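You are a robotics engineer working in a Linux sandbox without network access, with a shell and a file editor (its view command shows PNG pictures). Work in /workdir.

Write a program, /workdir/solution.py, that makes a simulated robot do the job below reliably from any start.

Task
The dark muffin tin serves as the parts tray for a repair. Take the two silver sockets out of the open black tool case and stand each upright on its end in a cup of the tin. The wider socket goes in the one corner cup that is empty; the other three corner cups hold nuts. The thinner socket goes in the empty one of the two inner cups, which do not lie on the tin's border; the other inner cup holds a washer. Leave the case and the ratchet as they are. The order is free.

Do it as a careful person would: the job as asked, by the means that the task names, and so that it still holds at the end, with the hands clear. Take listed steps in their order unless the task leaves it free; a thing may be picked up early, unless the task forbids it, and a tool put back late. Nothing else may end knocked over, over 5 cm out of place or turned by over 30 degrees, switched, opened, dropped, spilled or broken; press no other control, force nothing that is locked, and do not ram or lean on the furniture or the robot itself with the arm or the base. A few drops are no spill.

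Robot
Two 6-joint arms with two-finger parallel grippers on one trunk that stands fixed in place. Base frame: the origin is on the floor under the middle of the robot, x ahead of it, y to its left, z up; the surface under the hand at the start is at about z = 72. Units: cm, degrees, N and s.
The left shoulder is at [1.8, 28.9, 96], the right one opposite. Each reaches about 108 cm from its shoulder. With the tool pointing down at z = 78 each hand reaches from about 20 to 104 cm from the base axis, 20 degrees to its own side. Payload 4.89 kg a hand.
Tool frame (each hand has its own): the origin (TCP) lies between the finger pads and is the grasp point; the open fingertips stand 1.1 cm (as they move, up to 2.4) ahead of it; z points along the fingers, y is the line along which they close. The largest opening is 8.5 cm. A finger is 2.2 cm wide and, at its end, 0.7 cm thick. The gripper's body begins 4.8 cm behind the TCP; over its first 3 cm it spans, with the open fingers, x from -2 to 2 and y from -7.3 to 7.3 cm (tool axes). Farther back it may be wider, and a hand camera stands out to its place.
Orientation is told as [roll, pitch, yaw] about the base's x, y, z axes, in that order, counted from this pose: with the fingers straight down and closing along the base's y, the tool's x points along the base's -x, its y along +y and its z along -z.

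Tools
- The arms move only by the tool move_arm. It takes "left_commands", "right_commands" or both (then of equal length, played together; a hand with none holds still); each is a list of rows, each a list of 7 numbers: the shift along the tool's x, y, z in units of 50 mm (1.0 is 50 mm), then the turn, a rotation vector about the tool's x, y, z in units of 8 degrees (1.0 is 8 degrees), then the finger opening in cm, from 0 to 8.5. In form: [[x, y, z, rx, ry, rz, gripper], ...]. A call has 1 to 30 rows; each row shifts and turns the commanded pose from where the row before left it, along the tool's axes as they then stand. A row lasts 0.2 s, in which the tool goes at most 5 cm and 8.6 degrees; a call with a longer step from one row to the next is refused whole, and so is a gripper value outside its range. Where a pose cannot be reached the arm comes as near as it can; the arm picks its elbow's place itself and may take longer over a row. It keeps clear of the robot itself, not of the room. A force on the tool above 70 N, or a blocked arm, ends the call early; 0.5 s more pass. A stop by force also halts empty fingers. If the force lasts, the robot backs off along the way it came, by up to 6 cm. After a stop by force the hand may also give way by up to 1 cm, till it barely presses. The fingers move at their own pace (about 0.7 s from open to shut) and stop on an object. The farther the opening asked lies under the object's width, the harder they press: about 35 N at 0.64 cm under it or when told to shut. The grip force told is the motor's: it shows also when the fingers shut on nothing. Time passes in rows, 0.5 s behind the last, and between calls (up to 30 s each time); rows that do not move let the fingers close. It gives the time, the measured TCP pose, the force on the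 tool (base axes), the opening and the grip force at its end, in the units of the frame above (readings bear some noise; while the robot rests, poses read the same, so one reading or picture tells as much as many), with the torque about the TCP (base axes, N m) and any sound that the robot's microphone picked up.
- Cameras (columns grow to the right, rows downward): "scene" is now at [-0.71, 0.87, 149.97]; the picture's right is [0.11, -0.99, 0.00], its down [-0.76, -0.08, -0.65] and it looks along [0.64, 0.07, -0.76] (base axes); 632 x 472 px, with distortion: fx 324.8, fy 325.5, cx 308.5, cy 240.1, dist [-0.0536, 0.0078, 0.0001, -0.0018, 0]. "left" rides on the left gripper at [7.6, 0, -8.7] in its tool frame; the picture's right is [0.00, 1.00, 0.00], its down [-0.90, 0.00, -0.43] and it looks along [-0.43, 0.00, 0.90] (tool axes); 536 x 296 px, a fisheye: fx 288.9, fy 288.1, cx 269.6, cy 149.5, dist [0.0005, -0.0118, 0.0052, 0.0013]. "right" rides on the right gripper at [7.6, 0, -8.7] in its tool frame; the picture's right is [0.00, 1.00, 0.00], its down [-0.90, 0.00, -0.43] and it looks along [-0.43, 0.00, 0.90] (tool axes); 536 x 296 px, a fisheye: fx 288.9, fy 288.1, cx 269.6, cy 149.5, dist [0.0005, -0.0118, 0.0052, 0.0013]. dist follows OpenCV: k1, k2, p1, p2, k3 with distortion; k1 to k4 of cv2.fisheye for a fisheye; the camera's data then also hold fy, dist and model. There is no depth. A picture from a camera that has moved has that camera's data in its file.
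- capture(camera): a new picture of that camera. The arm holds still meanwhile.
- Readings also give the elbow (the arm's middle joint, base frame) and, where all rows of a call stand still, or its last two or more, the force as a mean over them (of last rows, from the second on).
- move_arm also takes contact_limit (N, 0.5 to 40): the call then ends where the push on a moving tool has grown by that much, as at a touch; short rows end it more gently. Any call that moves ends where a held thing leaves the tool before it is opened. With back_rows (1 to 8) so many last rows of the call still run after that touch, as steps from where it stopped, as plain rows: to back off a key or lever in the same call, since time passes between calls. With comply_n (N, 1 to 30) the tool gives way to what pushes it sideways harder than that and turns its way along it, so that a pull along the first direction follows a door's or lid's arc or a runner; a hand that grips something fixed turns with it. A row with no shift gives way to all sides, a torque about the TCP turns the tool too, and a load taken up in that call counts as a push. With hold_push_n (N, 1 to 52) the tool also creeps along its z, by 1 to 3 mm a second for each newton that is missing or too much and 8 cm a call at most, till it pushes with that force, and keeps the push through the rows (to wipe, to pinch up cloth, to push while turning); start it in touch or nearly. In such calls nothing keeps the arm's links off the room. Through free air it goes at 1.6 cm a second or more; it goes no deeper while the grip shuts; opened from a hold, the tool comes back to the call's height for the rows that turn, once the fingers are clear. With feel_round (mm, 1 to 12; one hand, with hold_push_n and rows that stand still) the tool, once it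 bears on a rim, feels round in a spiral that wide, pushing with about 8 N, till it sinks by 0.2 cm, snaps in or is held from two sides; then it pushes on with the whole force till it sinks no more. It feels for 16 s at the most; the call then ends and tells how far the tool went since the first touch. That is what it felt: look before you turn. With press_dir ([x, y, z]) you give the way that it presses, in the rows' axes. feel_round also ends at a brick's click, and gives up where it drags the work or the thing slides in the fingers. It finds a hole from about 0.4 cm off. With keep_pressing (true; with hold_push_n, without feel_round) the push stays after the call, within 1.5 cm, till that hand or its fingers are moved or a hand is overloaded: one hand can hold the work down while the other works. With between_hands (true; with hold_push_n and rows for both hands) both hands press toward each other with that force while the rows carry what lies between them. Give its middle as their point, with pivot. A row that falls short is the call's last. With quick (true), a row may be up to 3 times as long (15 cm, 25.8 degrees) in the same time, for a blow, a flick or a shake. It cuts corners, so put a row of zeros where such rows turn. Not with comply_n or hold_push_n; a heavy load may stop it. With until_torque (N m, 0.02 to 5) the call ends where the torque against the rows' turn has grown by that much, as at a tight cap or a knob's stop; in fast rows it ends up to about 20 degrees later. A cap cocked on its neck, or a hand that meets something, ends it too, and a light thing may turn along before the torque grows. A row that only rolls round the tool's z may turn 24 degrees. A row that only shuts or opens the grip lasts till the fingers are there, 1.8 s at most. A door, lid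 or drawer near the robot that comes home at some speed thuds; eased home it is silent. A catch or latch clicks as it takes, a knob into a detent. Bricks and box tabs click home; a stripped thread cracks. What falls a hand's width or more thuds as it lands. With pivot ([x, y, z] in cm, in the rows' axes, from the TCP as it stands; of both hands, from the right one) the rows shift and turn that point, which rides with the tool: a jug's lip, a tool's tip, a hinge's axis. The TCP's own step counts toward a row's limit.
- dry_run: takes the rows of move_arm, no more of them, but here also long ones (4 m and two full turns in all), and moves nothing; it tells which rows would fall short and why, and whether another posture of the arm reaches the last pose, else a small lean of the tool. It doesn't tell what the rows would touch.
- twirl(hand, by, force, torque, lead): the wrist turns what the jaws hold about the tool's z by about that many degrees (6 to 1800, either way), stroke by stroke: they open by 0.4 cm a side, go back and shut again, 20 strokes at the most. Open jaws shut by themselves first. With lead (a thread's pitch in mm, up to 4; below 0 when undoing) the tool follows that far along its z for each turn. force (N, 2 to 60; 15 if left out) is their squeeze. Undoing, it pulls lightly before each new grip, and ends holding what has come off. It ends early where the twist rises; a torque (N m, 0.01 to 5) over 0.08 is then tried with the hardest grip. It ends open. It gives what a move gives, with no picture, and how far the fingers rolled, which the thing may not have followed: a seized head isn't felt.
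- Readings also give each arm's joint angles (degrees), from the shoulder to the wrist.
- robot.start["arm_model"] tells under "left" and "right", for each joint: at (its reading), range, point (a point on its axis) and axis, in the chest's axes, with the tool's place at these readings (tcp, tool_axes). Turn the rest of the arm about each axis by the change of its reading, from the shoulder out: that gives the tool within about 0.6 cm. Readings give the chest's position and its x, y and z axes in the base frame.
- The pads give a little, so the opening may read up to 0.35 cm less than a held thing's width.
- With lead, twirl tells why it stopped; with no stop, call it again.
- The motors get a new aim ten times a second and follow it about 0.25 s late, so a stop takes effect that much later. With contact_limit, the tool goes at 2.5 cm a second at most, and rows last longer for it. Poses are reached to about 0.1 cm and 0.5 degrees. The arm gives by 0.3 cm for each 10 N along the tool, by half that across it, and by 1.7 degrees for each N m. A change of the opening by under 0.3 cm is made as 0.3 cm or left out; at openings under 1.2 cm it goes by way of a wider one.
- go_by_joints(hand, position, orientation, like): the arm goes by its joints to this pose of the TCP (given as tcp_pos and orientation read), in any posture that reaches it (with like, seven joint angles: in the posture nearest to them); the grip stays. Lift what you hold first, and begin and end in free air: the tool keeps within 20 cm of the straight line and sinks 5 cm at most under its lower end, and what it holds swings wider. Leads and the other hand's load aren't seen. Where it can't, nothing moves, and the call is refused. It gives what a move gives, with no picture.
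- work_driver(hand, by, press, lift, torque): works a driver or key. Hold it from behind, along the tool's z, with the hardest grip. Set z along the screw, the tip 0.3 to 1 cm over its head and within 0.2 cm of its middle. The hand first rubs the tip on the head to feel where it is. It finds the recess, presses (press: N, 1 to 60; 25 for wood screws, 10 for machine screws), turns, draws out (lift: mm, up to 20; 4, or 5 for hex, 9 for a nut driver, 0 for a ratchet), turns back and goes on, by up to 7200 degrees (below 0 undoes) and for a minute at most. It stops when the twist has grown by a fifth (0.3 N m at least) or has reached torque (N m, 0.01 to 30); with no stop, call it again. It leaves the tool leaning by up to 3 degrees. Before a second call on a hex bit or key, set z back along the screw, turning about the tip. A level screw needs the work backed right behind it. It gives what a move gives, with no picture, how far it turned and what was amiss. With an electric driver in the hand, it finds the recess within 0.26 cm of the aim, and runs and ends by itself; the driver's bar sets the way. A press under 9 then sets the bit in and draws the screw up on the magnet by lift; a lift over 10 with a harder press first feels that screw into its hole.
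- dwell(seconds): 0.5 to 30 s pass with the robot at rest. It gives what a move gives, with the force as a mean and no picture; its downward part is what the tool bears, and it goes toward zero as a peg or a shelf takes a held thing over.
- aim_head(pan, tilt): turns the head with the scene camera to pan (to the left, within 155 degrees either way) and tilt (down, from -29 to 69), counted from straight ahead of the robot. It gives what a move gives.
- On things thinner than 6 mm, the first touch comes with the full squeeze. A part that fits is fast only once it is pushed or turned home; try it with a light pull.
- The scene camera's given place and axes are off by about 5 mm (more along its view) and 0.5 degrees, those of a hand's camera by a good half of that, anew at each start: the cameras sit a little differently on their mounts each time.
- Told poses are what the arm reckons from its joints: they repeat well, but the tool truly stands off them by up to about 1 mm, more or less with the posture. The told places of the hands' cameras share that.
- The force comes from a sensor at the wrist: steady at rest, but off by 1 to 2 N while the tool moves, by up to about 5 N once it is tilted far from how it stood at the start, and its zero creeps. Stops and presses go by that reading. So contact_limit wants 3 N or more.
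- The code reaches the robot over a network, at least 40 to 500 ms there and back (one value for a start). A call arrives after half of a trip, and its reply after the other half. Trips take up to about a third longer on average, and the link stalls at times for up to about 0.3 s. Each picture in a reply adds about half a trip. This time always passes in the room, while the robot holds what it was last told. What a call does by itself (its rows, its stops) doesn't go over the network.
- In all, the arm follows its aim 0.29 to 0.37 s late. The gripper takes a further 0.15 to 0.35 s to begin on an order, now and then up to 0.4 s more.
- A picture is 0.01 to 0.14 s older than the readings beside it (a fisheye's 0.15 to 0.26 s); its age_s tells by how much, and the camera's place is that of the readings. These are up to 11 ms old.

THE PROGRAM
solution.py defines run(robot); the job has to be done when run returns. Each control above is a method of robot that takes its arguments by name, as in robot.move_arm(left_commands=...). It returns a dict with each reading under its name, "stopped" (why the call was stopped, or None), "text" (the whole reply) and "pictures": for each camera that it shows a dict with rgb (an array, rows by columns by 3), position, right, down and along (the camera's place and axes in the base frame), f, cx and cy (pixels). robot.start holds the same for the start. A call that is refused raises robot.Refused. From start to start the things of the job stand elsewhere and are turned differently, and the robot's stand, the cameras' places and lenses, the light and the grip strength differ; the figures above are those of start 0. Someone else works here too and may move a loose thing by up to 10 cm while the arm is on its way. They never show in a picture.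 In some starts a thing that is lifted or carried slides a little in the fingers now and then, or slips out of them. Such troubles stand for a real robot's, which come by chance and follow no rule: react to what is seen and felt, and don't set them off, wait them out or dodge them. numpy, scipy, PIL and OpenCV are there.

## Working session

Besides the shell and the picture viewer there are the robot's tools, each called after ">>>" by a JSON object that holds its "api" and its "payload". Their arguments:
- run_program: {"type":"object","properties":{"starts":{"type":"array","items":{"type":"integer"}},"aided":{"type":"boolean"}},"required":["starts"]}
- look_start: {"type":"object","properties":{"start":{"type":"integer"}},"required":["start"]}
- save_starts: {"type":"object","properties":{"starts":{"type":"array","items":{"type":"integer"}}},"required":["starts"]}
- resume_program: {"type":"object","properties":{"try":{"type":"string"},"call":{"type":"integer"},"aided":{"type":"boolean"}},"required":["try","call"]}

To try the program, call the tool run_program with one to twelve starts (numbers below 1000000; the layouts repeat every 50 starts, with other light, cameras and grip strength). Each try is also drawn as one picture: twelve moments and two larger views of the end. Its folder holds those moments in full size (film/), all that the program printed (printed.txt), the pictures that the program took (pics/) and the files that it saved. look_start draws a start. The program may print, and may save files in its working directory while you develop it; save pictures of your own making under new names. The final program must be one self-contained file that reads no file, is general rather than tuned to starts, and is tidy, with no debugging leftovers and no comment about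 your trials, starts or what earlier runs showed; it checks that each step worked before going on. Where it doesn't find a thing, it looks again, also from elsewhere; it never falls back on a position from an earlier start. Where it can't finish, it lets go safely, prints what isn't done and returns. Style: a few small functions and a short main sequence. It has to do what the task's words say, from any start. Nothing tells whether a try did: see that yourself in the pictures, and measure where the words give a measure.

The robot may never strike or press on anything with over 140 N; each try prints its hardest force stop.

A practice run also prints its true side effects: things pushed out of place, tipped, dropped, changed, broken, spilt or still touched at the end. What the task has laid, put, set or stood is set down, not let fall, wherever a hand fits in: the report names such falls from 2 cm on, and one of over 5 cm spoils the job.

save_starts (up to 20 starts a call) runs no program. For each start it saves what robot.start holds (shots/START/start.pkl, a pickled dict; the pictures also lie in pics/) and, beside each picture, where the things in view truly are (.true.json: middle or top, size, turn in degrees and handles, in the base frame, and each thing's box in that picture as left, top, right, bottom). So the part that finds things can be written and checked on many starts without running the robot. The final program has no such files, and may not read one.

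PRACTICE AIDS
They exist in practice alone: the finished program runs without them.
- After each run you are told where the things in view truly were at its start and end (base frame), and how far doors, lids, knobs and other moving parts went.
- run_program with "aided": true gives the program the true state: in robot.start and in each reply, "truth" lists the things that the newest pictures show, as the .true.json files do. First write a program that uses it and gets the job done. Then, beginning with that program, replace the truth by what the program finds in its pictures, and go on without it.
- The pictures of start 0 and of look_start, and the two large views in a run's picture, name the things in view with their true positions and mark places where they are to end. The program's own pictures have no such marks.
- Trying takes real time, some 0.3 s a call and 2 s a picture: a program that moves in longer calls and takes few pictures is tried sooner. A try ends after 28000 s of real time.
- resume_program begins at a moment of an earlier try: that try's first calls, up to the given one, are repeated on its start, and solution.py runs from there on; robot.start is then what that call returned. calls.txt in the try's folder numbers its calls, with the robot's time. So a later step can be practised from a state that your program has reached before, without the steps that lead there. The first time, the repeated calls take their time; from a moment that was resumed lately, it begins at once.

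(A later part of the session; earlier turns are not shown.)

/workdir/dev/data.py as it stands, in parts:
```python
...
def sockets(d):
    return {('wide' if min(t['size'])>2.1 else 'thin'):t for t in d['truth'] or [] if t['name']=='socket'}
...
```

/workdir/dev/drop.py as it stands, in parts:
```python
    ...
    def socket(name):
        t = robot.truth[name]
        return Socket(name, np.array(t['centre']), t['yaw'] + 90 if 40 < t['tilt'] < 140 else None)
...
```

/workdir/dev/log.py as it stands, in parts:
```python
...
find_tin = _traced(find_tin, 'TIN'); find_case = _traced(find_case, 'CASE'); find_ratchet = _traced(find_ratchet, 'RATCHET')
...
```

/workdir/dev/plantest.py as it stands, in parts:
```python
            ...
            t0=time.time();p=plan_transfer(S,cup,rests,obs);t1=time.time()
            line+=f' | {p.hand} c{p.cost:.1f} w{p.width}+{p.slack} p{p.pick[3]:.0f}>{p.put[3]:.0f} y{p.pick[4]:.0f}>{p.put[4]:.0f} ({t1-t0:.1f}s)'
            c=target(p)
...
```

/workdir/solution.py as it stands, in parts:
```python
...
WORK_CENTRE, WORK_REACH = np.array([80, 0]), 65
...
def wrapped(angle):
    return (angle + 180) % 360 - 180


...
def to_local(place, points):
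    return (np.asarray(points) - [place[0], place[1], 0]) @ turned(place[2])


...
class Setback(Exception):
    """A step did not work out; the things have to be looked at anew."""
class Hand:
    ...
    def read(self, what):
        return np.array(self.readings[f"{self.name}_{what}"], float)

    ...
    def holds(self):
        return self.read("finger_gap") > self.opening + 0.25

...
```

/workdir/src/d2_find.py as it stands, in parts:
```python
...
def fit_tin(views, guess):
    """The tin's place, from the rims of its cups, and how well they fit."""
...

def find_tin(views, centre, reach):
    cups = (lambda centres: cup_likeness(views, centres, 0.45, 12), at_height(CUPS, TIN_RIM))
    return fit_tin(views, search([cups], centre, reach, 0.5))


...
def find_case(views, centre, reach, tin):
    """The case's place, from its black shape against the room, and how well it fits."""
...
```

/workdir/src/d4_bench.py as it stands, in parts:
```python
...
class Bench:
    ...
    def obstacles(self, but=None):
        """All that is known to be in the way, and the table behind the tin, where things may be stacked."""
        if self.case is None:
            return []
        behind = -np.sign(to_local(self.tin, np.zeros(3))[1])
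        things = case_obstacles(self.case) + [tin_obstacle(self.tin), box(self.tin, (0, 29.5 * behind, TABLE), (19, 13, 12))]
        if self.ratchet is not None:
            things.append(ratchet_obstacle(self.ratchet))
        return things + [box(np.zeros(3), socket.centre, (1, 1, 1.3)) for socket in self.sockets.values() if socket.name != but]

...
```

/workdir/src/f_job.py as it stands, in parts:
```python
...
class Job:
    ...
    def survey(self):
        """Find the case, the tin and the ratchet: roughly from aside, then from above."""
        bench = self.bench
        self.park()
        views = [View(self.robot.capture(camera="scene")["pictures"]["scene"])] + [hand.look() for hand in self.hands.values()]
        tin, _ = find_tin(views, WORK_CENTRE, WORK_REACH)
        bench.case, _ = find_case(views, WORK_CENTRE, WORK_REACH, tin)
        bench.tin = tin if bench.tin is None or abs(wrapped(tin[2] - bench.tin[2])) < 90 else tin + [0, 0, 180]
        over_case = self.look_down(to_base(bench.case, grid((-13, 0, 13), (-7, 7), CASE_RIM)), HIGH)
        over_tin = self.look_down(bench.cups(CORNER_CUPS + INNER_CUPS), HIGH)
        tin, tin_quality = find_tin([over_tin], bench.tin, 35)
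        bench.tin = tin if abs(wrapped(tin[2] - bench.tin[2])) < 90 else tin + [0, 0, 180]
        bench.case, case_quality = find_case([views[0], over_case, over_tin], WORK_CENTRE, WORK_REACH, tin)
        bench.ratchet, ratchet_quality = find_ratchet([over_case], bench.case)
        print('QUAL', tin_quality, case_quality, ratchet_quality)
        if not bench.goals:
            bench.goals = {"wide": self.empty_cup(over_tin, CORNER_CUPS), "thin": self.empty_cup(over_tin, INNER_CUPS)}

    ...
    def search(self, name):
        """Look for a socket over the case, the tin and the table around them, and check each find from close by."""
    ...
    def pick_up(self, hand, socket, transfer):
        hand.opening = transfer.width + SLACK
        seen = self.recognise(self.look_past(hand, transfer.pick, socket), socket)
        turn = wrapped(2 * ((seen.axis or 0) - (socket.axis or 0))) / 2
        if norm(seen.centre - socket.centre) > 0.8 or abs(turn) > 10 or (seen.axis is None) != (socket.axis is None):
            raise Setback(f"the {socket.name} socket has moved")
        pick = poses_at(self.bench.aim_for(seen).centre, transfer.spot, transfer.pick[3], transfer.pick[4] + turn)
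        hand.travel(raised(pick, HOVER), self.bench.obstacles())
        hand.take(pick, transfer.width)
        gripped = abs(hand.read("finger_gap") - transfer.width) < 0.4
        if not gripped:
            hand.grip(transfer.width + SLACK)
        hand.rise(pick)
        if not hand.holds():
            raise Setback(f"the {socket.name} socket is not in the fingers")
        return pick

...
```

View /workdir/runs/009_start1/film.png

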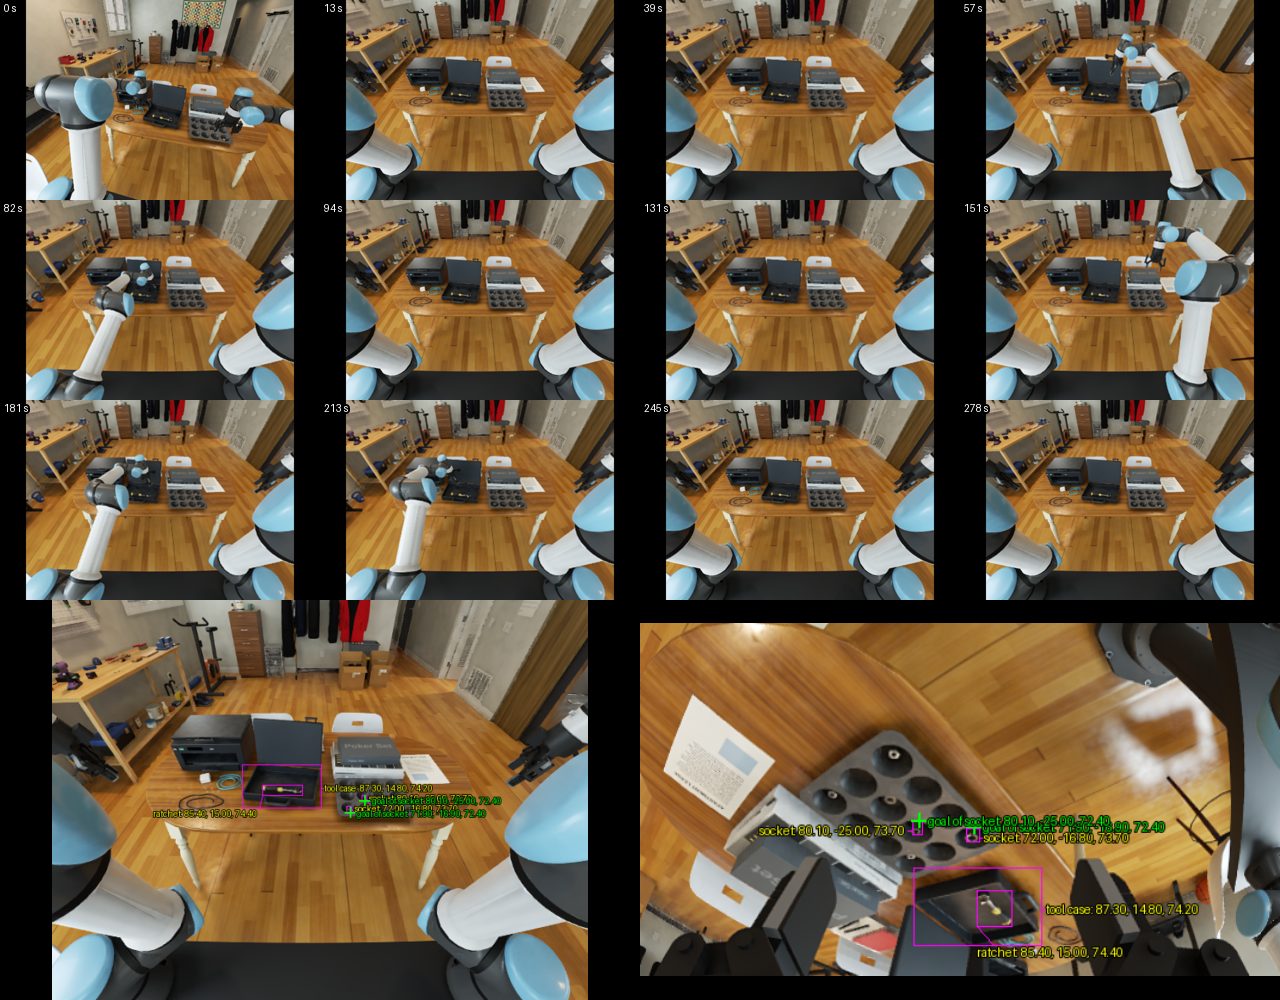

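```bash
cd /workdir && python - <<'E'
p='src/d2_find.py';s=open(p).read()
s=s.replace('''    return fit_tin(views, search([cups], centre, reach, 0.5))''','''    place = search([cups], centre, reach, 0.5)
    return fit_tin(views, place + [0, 0, 180 * (to_local(place, np.zeros(3))[1] > 0)])''')
s=s.replace('''def find_tin(views, centre, reach):
''','''def find_tin(views, centre, reach):
    """The tin's place, with its y pointing away from the robot, and how well it fits."""
''')
open(p,'w').write(s)
p='src/d4_bench.py';s=open(p).read()
s=s.replace('''        behind = -np.sign(to_local(self.tin, np.zeros(3))[1])
''','').replace('29.5 * behind','29.5')
open(p,'w').write(s)
p='src/f_job.py';s=open(p).read()
s=s.replace('''        tin, _ = find_tin(views, WORK_CENTRE, WORK_REACH)
        bench.case, _ = find_case(views, WORK_CENTRE, WORK_REACH, tin)
        bench.tin = tin if bench.tin is None or abs(wrapped(tin[2] - bench.tin[2])) < 90 else tin + [0, 0, 180]
''','''        bench.tin, _ = find_tin(views, WORK_CENTRE, WORK_REACH)
        bench.case, _ = find_case(views, WORK_CENTRE, WORK_REACH, bench.tin)
''').replace('''        tin, tin_quality = find_tin([over_tin], bench.tin, 35)
        bench.tin = tin if abs(wrapped(tin[2] - bench.tin[2])) < 90 else tin + [0, 0, 180]
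''','''        bench.tin, tin_quality = find_tin([over_tin], bench.tin, 40)
''').replace('WORK_REACH, tin)','WORK_REACH, bench.tin)')
s=s.replace('''        if not hand.holds():
            raise Setback(f"the {socket.name} socket is not in''','''        if not hand.holds():
            del self.bench.sockets[socket.name]
            raise Setback(f"the {socket.name} socket is not in''')
open(p,'w').write(s)
E
sed -i 's/+{p.slack}//' dev/plantest.py
cat src/*.py dev/log.py > solution.py && python -c "import solution"
```

```text
(no output)
```

>>> {"api": "run_program", "payload": {"starts": [0,3,5,6,7,8,9,10,12,14,22,28], "aided": true}}

```text
start 0: the program ran to its end; ended at 431 s after 153 calls; force stops 0; side effects: none; picture: runs/010_start0/film.png
truly, at the start (base frame, cm): socket middle [73.4, -2.2, 74.1], turned -151.0 degrees; muffin tin top [71.7, -17.0, 72.4], turned -90.0 degrees; socket middle [90.0, 7.0, 74.1], turned -151.0 degrees; muffin tin top [80.0, -25.0, 72.4], turned -90.0 degrees; tool case middle [80.9, 11.2, 74.2], turned -151.0 degrees; ratchet middle [80.0, 12.9, 74.4], turned -151.0 degrees; nut middle [71.7, -41.0, 72.8], turned -90.0 degrees; muffin tin middle [80.0, -29.0, 73.6], turned -90.0 degrees; washer middle [80.0, -33.0, 72.5], turned -90.0 degrees; nut middle [88.3, -17.0, 72.8], turned -90.0 degrees; tool case lid middle [89.3, -4.0, 88.3], turned to 100.0 degrees (shut 0.0, open 100.0); nut middle [88.3, -41.0, 72.8], turned -90.0 degrees
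truly, at the end (base frame, cm): socket middle [71.7, -17.0, 73.7], turned -105.0 degrees; muffin tin top [71.7, -17.0, 72.4], turned -90.0 degrees; socket middle [79.8, -24.9, 73.7], turned 130.0 degrees; muffin tin top [80.0, -25.0, 72.4], turned -90.0 degrees; tool case middle [80.9, 11.2, 74.2], turned -151.0 degrees; ratchet middle [80.0, 12.9, 74.4], turned -151.0 degrees
truly, parts that move: tool case lid turns from 0 (shut) to 100 (open) degrees: 100 at the start, 100 to 100 on the way, 100 at the end; test page button slides from 0 (shut) to 2 (open) mm: -0 at the start, -0 to -0 on the way, -0 at the end; copy button slides from 0 (shut) to 2 (open) mm: -0 at the start, -0 to -0 on the way, -0 at the end; printer power button slides from 0 (shut) to 2 (open) mm: -0 at the start, -0 to -0 on the way, -0 at the end; scanner lid turns from 0 (shut) to 80 (open) degrees: -0 at the start, -0 to -0 on the way, -0 at the end; paper tray slides from 0 (shut) to 225 (open) mm: 0 at the start, 0 to 0 on the way, 0 at the end

start 3: the program ran to its end; ended at 328 s after 121 calls; force stops 0; side effects: none; picture: runs/010_start3/film.png
truly, at the start (base frame, cm): socket middle [89.2, -4.6, 74.1], turned -91.0 degrees; muffin tin top [71.7, -17.0, 72.4], turned -90.0 degrees; socket middle [89.6, 14.4, 74.1], turned -91.0 degrees; muffin tin top [80.0, -25.0, 72.4], turned -90.0 degrees; tool case middle [81.4, 8.7, 74.2], turned -91.0 degrees; ratchet middle [79.5, 8.8, 74.4], turned -91.0 degrees; muffin tin middle [80.0, -29.0, 73.6], turned -90.0 degrees; nut middle [71.7, -41.0, 72.8], turned -90.0 degrees; washer middle [80.0, -33.0, 72.5], turned -90.0 degrees; nut middle [88.3, -17.0, 72.8], turned -90.0 degrees; nut middle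 [88.3, -41.0, 72.8], turned -90.0 degrees; tool case lid middle [98.8, 8.3, 88.3], turned to 100.0 degrees (shut 0.0, open 100.0)
truly, at the end (base frame, cm): socket middle [71.7, -16.9, 73.7], turned -65.0 degrees; muffin tin top [71.7, -17.0, 72.4], turned -90.0 degrees; socket middle [80.1, -24.9, 73.7], turned -83.0 degrees; muffin tin top [80.0, -25.0, 72.4], turned -90.0 degrees; tool case middle [81.4, 8.7, 74.2], turned -91.0 degrees; ratchet middle [79.5, 8.8, 74.4], turned -91.0 degrees
truly, parts that move: tool case lid turns from 0 (shut) to 100 (open) degrees: 100 at the start, 100 to 100 on the way, 100 at the end; test page button slides from 0 (shut) to 2 (open) mm: -0 at the start, -0 to -0 on the way, -0 at the end; copy button slides from 0 (shut) to 2 (open) mm: -0 at the start, -0 to -0 on the way, -0 at the end; paper tray slides from 0 (shut) to 225 (open) mm: 0 at the start, 0 to 0 on the way, 0 at the end; printer power button slides from 0 (shut) to 2 (open) mm: -0 at the start, -0 to -0 on the way, -0 at the end; scanner lid turns from 0 (shut) to 80 (open) degrees: -0 at the start, -0 to -0 on the way, -0 at the end

start 5: the program ran to its end; ended at 223 s after 85 calls; force stops 0; side effects: none; picture: runs/010_start5/film.png
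truly, at the start (base frame, cm): muffin tin top [71.7, -12.0, 72.4], turned -90.0 degrees; socket middle [75.5, 8.8, 74.1], turned 94.0 degrees; muffin tin top [80.0, -20.0, 72.4], turned -90.0 degrees; tool case middle [83.2, 15.2, 74.2], turned 94.0 degrees; ratchet middle [85.1, 15.3, 74.4], turned 94.0 degrees; nut middle [71.7, -36.0, 72.8], turned -90.0 degrees; muffin tin middle [80.0, -24.0, 73.6], turned -90.0 degrees; washer middle [80.0, -28.0, 72.5], turned -90.0 degrees; nut middle [88.3, -36.0, 72.8], turned -90.0 degrees; tool case lid middle [65.8, 14.1, 88.3], turned to 100.0 degrees (shut 0.0, open 100.0)
truly, at the end (base frame, cm): socket middle [71.4, -12.0, 73.7], turned -170.0 degrees; muffin tin top [71.6, -12.1, 72.4], turned -90.0 degrees; socket middle [79.8, -20.1, 73.7], turned 86.0 degrees; muffin tin top [79.9, -20.1, 72.4], turned -90.0 degrees; tool case middle [83.2, 15.2, 74.2], turned 94.0 degrees; ratchet middle [85.1, 15.3, 74.4], turned 94.0 degrees
truly, parts that move: tool case lid turns from 0 (shut) to 100 (open) degrees: 100 at the start, 100 to 100 on the way, 100 at the end; test page button slides from 0 (shut) to 2 (open) mm: -0 at the start, -0 to -0 on the way, -0 at the end

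start 6: the program ran to its end; ended at 233 s after 90 calls; force stops 0; side effects: none; picture: runs/010_start6/film.png
truly, at the start (base frame, cm): socket middle [93.8, 17.7, 74.1], turned -20.0 degrees; muffin tin top [66.7, -12.0, 72.4], turned -90.0 degrees; socket middle [76.0, 24.1, 74.1], turned -20.0 degrees; muffin tin top [75.0, -20.0, 72.4], turned -90.0 degrees; tool case middle [78.8, 14.5, 74.2], turned -20.0 degrees; ratchet middle [78.1, 12.7, 74.4], turned -20.0 degrees; tool case lid middle [84.7, 30.9, 88.3], turned to 100.0 degrees (shut 0.0, open 100.0); muffin tin middle [75.0, -24.0, 73.6], turned -90.0 degrees; washer middle [75.0, -28.0, 72.5], turned -90.0 degrees; nut middle [66.7, -36.0, 72.8], turned -90.0 degrees; nut middle [83.3, -36.0, 72.8], turned -90.0 degrees; nut middle [83.3, -12.0, 72.8], turned -90.0 degrees; poker set box middle [105.0, -25.5, 81.6], turned -88.0 degrees; charging cable middle [88.7, 48.7, 72.3]; photo frames box middle [105.0, -25.5, 77.1], turned -92.0 degrees; test page button middle [97.8, 57.0, 86.5], slid to -0.0 (shut 0.0, open 0.2)
truly, at the end (base frame, cm): socket middle [66.7, -12.0, 73.7], turned -17.0 degrees; muffin tin top [66.7, -12.1, 72.4], turned -90.0 degrees; socket middle [75.1, -20.3, 73.7], turned -22.0 degrees; muffin tin top [75.0, -20.1, 72.4], turned -90.0 degrees; tool case middle [78.8, 14.5, 74.2], turned -20.0 degrees; ratchet middle [78.1, 12.7, 74.4], turned -20.0 degrees
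truly, parts that move: tool case lid turns from 0 (shut) to 100 (open) degrees: 100 at the start, 100 to 100 on the way, 100 at the end; test page button slides from 0 (shut) to 2 (open) mm: -0 at the start, -0 to -0 on the way, -0 at the end

start 7: the program ran to its end; ended at 403 s after 147 calls; force stops 0; side effects: none; picture: runs/010_start7/film.png
truly, at the start (base frame, cm): socket middle [76.2, 2.6, 74.1], turned -133.0 degrees; muffin tin top [71.7, -12.0, 72.4], turned -90.0 degrees; socket middle [89.1, 16.5, 74.1], turned -133.0 degrees; muffin tin top [80.0, -20.0, 72.4], turned -90.0 degrees; tool case middle [79.1, 17.7, 74.2], turned -133.0 degrees; ratchet middle [77.8, 19.0, 74.4], turned -133.0 degrees; tool case lid middle [91.9, 5.8, 88.3], turned to 100.0 degrees (shut 0.0, open 100.0); nut middle [71.7, -36.0, 72.8], turned -90.0 degrees; muffin tin middle [80.0, -24.0, 73.6], turned -90.0 degrees; washer middle [80.0, -28.0, 72.5], turned -90.0 degrees; charging cable middle [93.7, 48.7, 72.3]; printer cable middle [77.7, 59.3, 72.3]; nut middle [88.3, -36.0, 72.8], turned -90.0 degrees
truly, at the end (base frame, cm): socket middle [71.7, -12.1, 73.7], turned 112.0 degrees; muffin tin top [71.7, -12.0, 72.4], turned -90.0 degrees; socket middle [80.1, -20.1, 73.7], turned -124.0 degrees; muffin tin top [80.0, -20.0, 72.4], turned -90.0 degrees; tool case middle [79.1, 17.7, 74.2], turned -133.0 degrees; ratchet middle [77.8, 19.0, 74.4], turned -133.0 degrees
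truly, parts that move: tool case lid turns from 0 (shut) to 100 (open) degrees: 100 at the start, 100 to 100 on the way, 100 at the end; test page button slides from 0 (shut) to 2 (open) mm: -0 at the start, -0 to -0 on the way, -0 at the end; paper tray slides from 0 (shut) to 225 (open) mm: 0 at the start, 0 to 0 on the way, 0 at the end

start 8: the program ran to its end; ended at 221 s after 87 calls; force stops 0; side effects: none; picture: runs/010_start8/film.png
truly, at the start (base frame, cm): socket middle [97.4, -3.1, 74.1], turned -95.0 degrees; muffin tin top [71.7, -17.0, 72.4], turned -90.0 degrees; socket middle [99.0, 15.9, 74.1], turned -95.0 degrees; muffin tin top [80.0, -25.0, 72.4], turned -90.0 degrees; tool case middle [90.4, 10.7, 74.2], turned -95.0 degrees; ratchet middle [88.5, 10.8, 74.4], turned -95.0 degrees; nut middle [71.7, -41.0, 72.8], turned -90.0 degrees; muffin tin middle [80.0, -29.0, 73.6], turned -90.0 degrees; washer middle [80.0, -33.0, 72.5], turned -90.0 degrees; tool case lid middle [107.8, 9.2, 88.3], turned to 100.0 degrees (shut 0.0, open 100.0); charging cable middle [93.7, 43.7, 72.3]; printer cable middle [77.7, 54.3, 72.3]
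truly, at the end (base frame, cm): socket middle [71.5, -17.0, 73.7], turned -128.0 degrees; muffin tin top [71.6, -17.0, 72.4], turned -90.0 degrees; socket middle [79.8, -24.9, 73.7], turned -89.0 degrees; muffin tin top [80.0, -25.0, 72.4], turned -90.0 degrees; tool case middle [90.4, 10.7, 74.2], turned -95.0 degrees; ratchet middle [88.5, 10.8, 74.4], turned -95.0 degrees
truly, parts that move: tool case lid turns from 0 (shut) to 100 (open) degrees: 100 at the start, 100 to 100 on the way, 100 at the end; test page button slides from 0 (shut) to 2 (open) mm: -0 at the start, -0 to -0 on the way, -0 at the end; scanner lid turns from 0 (shut) to 80 (open) degrees: -0 at the start, -0 to -0 on the way, -0 at the end; paper tray slides from 0 (shut) to 225 (open) mm: 0 at the start, 0 to 0 on the way, 0 at the end; copy button slides from 0 (shut) to 2 (open) mm: -0 at the start, -0 to -0 on the way, -0 at the end; printer power button slides from 0 (shut) to 2 (open) mm: -0 at the start, -0 to -0 on the way, -0 at the end

start 9: the program ran to its end; ended at 653 s after 215 calls; force stops 0; side effects: none; picture: runs/010_start9/film.png
truly, at the start (base frame, cm): socket middle [70.7, 31.2, 74.1], turned 84.0 degrees; muffin tin top [71.7, -17.0, 72.4], turned -90.0 degrees; socket middle [68.6, 12.4, 74.1], turned 84.0 degrees; muffin tin top [80.0, -25.0, 72.4], turned -90.0 degrees; tool case middle [77.3, 17.4, 74.2], turned 84.0 degrees; ratchet middle [79.2, 17.2, 74.4], turned 84.0 degrees; tool case lid middle [60.0, 19.3, 88.3], turned to 100.0 degrees (shut 0.0, open 100.0); nut middle [71.7, -41.0, 72.8], turned -90.0 degrees; muffin tin middle [80.0, -29.0, 73.6], turned -90.0 degrees; washer middle [80.0, -33.0, 72.5],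 turned -90.0 degrees; printer cable middle [77.7, 54.3, 72.3]; charging cable middle [93.7, 43.7, 72.3]; nut middle [88.3, -41.0, 72.8], turned -90.0 degrees; test page button middle [102.8, 52.0, 86.5], slid to -0.0 (shut 0.0, open 0.2); nut middle [88.3, -17.0, 72.8], turned -90.0 degrees; phone charger middle [95.0, 57.0, 73.4], turned -70.0 degrees
truly, at the end (base frame, cm): socket middle [71.7, -17.0, 73.7], turned 83.0 degrees; muffin tin top [71.7, -17.0, 72.4], turned -90.0 degrees; socket middle [79.9, -25.0, 73.7], turned 84.0 degrees; muffin tin top [80.0, -25.0, 72.4], turned -90.0 degrees; tool case middle [77.3, 17.4, 74.2], turned 84.0 degrees; ratchet middle [79.2, 17.2, 74.4], turned 84.0 degrees
truly, parts that move: tool case lid turns from 0 (shut) to 100 (open) degrees: 100 at the start, 100 to 100 on the way, 100 at the end; test page button slides from 0 (shut) to 2 (open) mm: -0 at the start, -0 to -0 on the way, -0 at the end; copy button slides from 0 (shut) to 2 (open) mm: -0 at the start, -0 to -0 on the way, -0 at the end; scanner lid turns from 0 (shut) to 80 (open) degrees: -0 at the start, -0 to -0 on the way, -0 at the end; printer power button slides from 0 (shut) to 2 (open) mm: -0 at the start, -0 to -0 on the way, -0 at the end; paper tray slides from 0 (shut) to 225 (open) mm: 0 at the start, 0 to 0 on the way, 0 at the end

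start 10: the program ran to its end; ended at 291 s after 108 calls; force stops 0; side effects: none; picture: runs/010_start10/film.png
truly, at the start (base frame, cm): socket middle [85.1, 26.6, 74.1], turned 22.0 degrees; muffin tin top [66.7, -17.0, 72.4], turned -90.0 degrees; socket middle [67.4, 19.6, 74.1], turned 22.0 degrees; muffin tin top [75.0, -25.0, 72.4], turned -90.0 degrees; tool case middle [75.9, 14.2, 74.2], turned 22.0 degrees; ratchet middle [76.6, 12.5, 74.4], turned 22.0 degrees; nut middle [66.7, -41.0, 72.8], turned -90.0 degrees; muffin tin middle [75.0, -29.0, 73.6], turned -90.0 degrees; washer middle [75.0, -33.0, 72.5], turned -90.0 degrees; nut middle [83.3, -41.0, 72.8], turned -90.0 degrees; nut middle [83.3, -17.0, 72.8], turned -90.0 degrees; poker set box middle [105.0, -30.5, 81.6], turned -88.0 degrees; photo frames box middle [105.0, -30.5, 77.1], turned -92.0 degrees
truly, at the end (base frame, cm): socket middle [66.5, -16.9, 73.7], turned 52.0 degrees; muffin tin top [66.6, -17.0, 72.4], turned -90.0 degrees; socket middle [75.0, -25.0, 73.7], turned 23.0 degrees; muffin tin top [74.9, -25.0, 72.4], turned -90.0 degrees; tool case middle [75.9, 14.2, 74.2], turned 22.0 degrees; ratchet middle [76.6, 12.4, 74.4], turned 22.0 degrees; tool case lid middle [69.5, 30.4, 88.3], turned to 100.0 degrees (shut 0.0, open 100.0)
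truly, parts that move: tool case lid turns from 0 (shut) to 100 (open) degrees: 100 at the start, 100 to 100 on the way, 100 at the end; test page button slides from 0 (shut) to 2 (open) mm: -0 at the start, -0 to -0 on the way, -0 at the end; scanner lid turns from 0 (shut) to 80 (open) degrees: -0 at the start, -0 to -0 on the way, -0 at the end; copy button slides from 0 (shut) to 2 (open) mm: -0 at the start, -0 to -0 on the way, -0 at the end; printer power button slides from 0 (shut) to 2 (open) mm: -0 at the start, -0 to -0 on the way, -0 at the end; paper tray slides from 0 (shut) to 225 (open) mm: 0 at the start, 0 to 0 on the way, 0 at the end

start 12: the program ran to its end; ended at 709 s after 268 calls; force stops 0; side effects: none; picture: runs/010_start12/film.png
truly, at the start (base frame, cm): socket middle [64.3, 12.1, 74.1], turned 179.0 degrees; muffin tin top [61.7, -12.0, 72.4], turned -90.0 degrees; socket middle [83.3, 11.7, 74.1], turned 179.0 degrees; muffin tin top [70.0, -20.0, 72.4], turned -90.0 degrees; tool case middle [77.6, 19.9, 74.2], turned 179.0 degrees; ratchet middle [77.6, 21.8, 74.4], turned 179.0 degrees; nut middle [61.7, -36.0, 72.8], turned -90.0 degrees; muffin tin middle [70.0, -24.0, 73.6], turned -90.0 degrees; washer middle [70.0, -28.0, 72.5], turned -90.0 degrees; tool case lid middle [77.1, 2.5, 88.3], turned to 100.0 degrees (shut 0.0, open 100.0); nut middle [78.3, -36.0, 72.8], turned -90.0 degrees; nut middle [78.3, -12.0, 72.8], turned -90.0 degrees; charging cable middle [83.7, 48.7, 72.3]; printer cable middle [67.7, 59.3, 72.3]
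truly, at the end (base frame, cm): socket middle [61.5, -12.1, 73.7], turned -62.0 degrees; muffin tin top [61.7, -12.0, 72.4], turned -90.0 degrees; socket middle [69.9, -20.0, 73.7], turned -18.0 degrees; muffin tin top [70.0, -20.0, 72.4], turned -90.0 degrees; tool case middle [77.6, 20.0, 74.2], turned 178.0 degrees; ratchet middle [77.6, 21.8, 74.4], turned 178.0 degrees
truly, parts that move: tool case lid turns from 0 (shut) to 100 (open) degrees: 100 at the start, 100 to 100 on the way, 100 at the end; test page button slides from 0 (shut) to 2 (open) mm: -0 at the start, -0 to -0 on the way, -0 at the end; scanner lid turns from 0 (shut) to 80 (open) degrees: -0 at the start, -0 to -0 on the way, -0 at the end; paper tray slides from 0 (shut) to 225 (open) mm: 0 at the start, 0 to 0 on the way, 0 at the end; copy button slides from 0 (shut) to 2 (open) mm: -0 at the start, -0 to -0 on the way, -0 at the end

start 14: the program ran to its end; ended at 176 s after 67 calls; force stops 0; side effects: none; picture: runs/010_start14/film.png
truly, at the start (base frame, cm): socket middle [76.5, 4.9, 74.1], turned -171.0 degrees; muffin tin top [63.4, -2.6, 72.4], turned -135.0 degrees; socket middle [95.3, 8.0, 74.1], turned -171.0 degrees; muffin tin top [63.6, -14.1, 72.4], turned -135.0 degrees; tool case middle [88.1, 15.0, 74.2], turned -171.0 degrees; ratchet middle [87.8, 16.9, 74.4], turned -171.0 degrees; muffin tin middle [60.8, -17.0, 73.6], turned -135.0 degrees; washer middle [58.0, -19.8, 72.5], turned -135.0 degrees; nut middle [58.2, -31.3, 72.8], turned -135.0 degrees; nut middle [46.4, -19.6, 72.8], turned -135.0 degrees; nut middle [75.2, -14.4, 72.8], turned -135.0 degrees; poker set box middle [81.0, -39.2, 81.6], turned -133.0 degrees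; photo frames box middle [81.0, -39.2, 77.1], turned -137.0 degrees; shelf kit box middle [81.0, -39.2, 73.7], turned -134.0 degrees; tool case lid middle [90.9, -2.2, 88.3], turned to 100.0 degrees (shut 0.0, open 100.0)
truly, at the end (base frame, cm): socket middle [63.4, -2.5, 73.7], turned -156.0 degrees; muffin tin top [63.4, -2.6, 72.4], turned -135.0 degrees; socket middle [63.5, -14.1, 73.7], turned -171.0 degrees; muffin tin top [63.7, -14.1, 72.4], turned -135.0 degrees; tool case middle [88.1, 15.0, 74.2], turned -171.0 degrees; ratchet middle [87.8, 16.9, 74.4], turned -171.0 degrees; lease page middle [55.5, -60.5, 72.0], its own corners [[52.1, -43.2, 72.0], [37.9, -59.5, 72.0], [59.0, -77.8, 72.1], [73.1, -61.5, 72.1]], 100% lying open
truly, parts that move: tool case lid turns from 0 (shut) to 100 (open) degrees: 100 at the start, 100 to 100 on the way, 100 at the end; test page button slides from 0 (shut) to 2 (open) mm: -0 at the start, -0 to -0 on the way, -0 at the end

start 22: the program ran to its end; ended at 673 s after 234 calls; force stops 0; side effects: none; picture: runs/010_start22/film.png
truly, at the start (base frame, cm): socket middle [76.2, -0.1, 74.1], turned -105.0 degrees; muffin tin top [61.7, -17.0, 72.4], turned -90.0 degrees; socket middle [81.0, 18.3, 74.1], turned -105.0 degrees; muffin tin top [70.0, -25.0, 72.4], turned -90.0 degrees; tool case middle [71.6, 14.6, 74.2], turned -105.0 degrees; ratchet middle [69.8, 15.1, 74.4], turned -105.0 degrees; muffin tin middle [70.0, -29.0, 73.6], turned -90.0 degrees; washer middle [70.0, -33.0, 72.5], turned -90.0 degrees; nut middle [61.7, -41.0, 72.8], turned -90.0 degrees; nut middle [78.3, -17.0, 72.8], turned -90.0 degrees; tool case lid middle [88.5, 10.2, 88.3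], turned to 100.0 degrees (shut 0.0, open 100.0); nut middle [78.3, -41.0, 72.8], turned -90.0 degrees
truly, at the end (base frame, cm): socket middle [61.7, -17.1, 73.7], turned -105.0 degrees; muffin tin top [61.7, -17.0, 72.4], turned -90.0 degrees; socket middle [70.0, -24.9, 73.7], turned 79.0 degrees; muffin tin top [70.0, -25.0, 72.4], turned -90.0 degrees; tool case middle [71.6, 14.6, 74.2], turned -105.0 degrees; ratchet middle [69.8, 15.1, 74.4], turned -105.0 degrees
truly, parts that move: tool case lid turns from 0 (shut) to 100 (open) degrees: 100 at the start, 100 to 100 on the way, 100 at the end; test page button slides from 0 (shut) to 2 (open) mm: -0 at the start, -0 to -0 on the way, -0 at the end; scanner lid turns from 0 (shut) to 80 (open) degrees: -0 at the start, -0 to -0 on the way, -0 at the end; paper tray slides from 0 (shut) to 225 (open) mm: 0 at the start, 0 to 0 on the way, 0 at the end; copy button slides from 0 (shut) to 2 (open) mm: -0 at the start, -0 to -0 on the way, -0 at the end

start 28: the program ran to its end; ended at 936 s after 339 calls; force stops 0; side effects: none; picture: runs/010_start28/film.png
truly, at the start (base frame, cm): socket middle [101.9, 9.0, 74.1], turned -12.0 degrees; muffin tin top [71.7, -22.0, 72.4], turned -90.0 degrees; socket middle [83.4, 12.9, 74.1], turned -12.0 degrees; muffin tin top [80.0, -30.0, 72.4], turned -90.0 degrees; tool case middle [87.5, 3.7, 74.2], turned -12.0 degrees; ratchet middle [87.1, 1.9, 74.4], turned -12.0 degrees; tool case lid middle [91.1, 20.8, 88.3], turned to 100.0 degrees (shut 0.0, open 100.0); nut middle [71.7, -46.0, 72.8], turned -90.0 degrees; muffin tin middle [80.0, -34.0, 73.6], turned -90.0 degrees; washer middle [80.0, -38.0, 72.5], turned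 -90.0 degrees; printer cable middle [77.7, 49.3, 72.3]; charging cable middle [93.7, 38.7, 72.3]; nut middle [88.3, -46.0, 72.8], turned -90.0 degrees; nut middle [88.3, -22.0, 72.8], turned -90.0 degrees
truly, at the end (base frame, cm): socket middle [71.9, -22.1, 73.7], turned 27.0 degrees; muffin tin top [71.7, -22.0, 72.4], turned -90.0 degrees; socket middle [86.2, 5.5, 73.6], turned 63.0 degrees; muffin tin top [80.1, -30.1, 72.4], turned -90.0 degrees; tool case middle [87.4, 4.5, 74.2], turned -13.0 degrees; ratchet middle [86.9, 2.3, 74.4], turned -11.0 degrees; tool case lid middle [91.5, 21.5, 88.3], turned to 100.0 degrees (shut 0.0, open 100.0); nut middle [88.4, -22.1, 72.8], turned -90.0 degrees; charging cable middle [93.7, 38.7, 72.3]; muffin tin middle [80.1, -34.1, 73.6], turned -90.0 degrees; test page button middle [102.8, 47.0, 86.5], slid to -0.0 (shut 0.0, open 0.2)
truly, parts that move: tool case lid turns from 0 (shut) to 100 (open) degrees: 100 at the start, 100 to 100 on the way, 100 at the end; test page button slides from 0 (shut) to 2 (open) mm: -0 at the start, -0 to -0 on the way, -0 at the end; paper tray slides from 0 (shut) to 225 (open) mm: 0 at the start, 0 to 0 on the way, 0 at the end; copy button slides from 0 (shut) to 2 (open) mm: -0 at the start, -0 to -0 on the way, -0 at the end; scanner lid turns from 0 (shut) to 80 (open) degrees: -0 at the start, -0 to -0 on the way, -0 at the end; printer power button slides from 0 (shut) to 2 (open) mm: -0 at the start, -0 to -0 on the way, -0 at the end
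```

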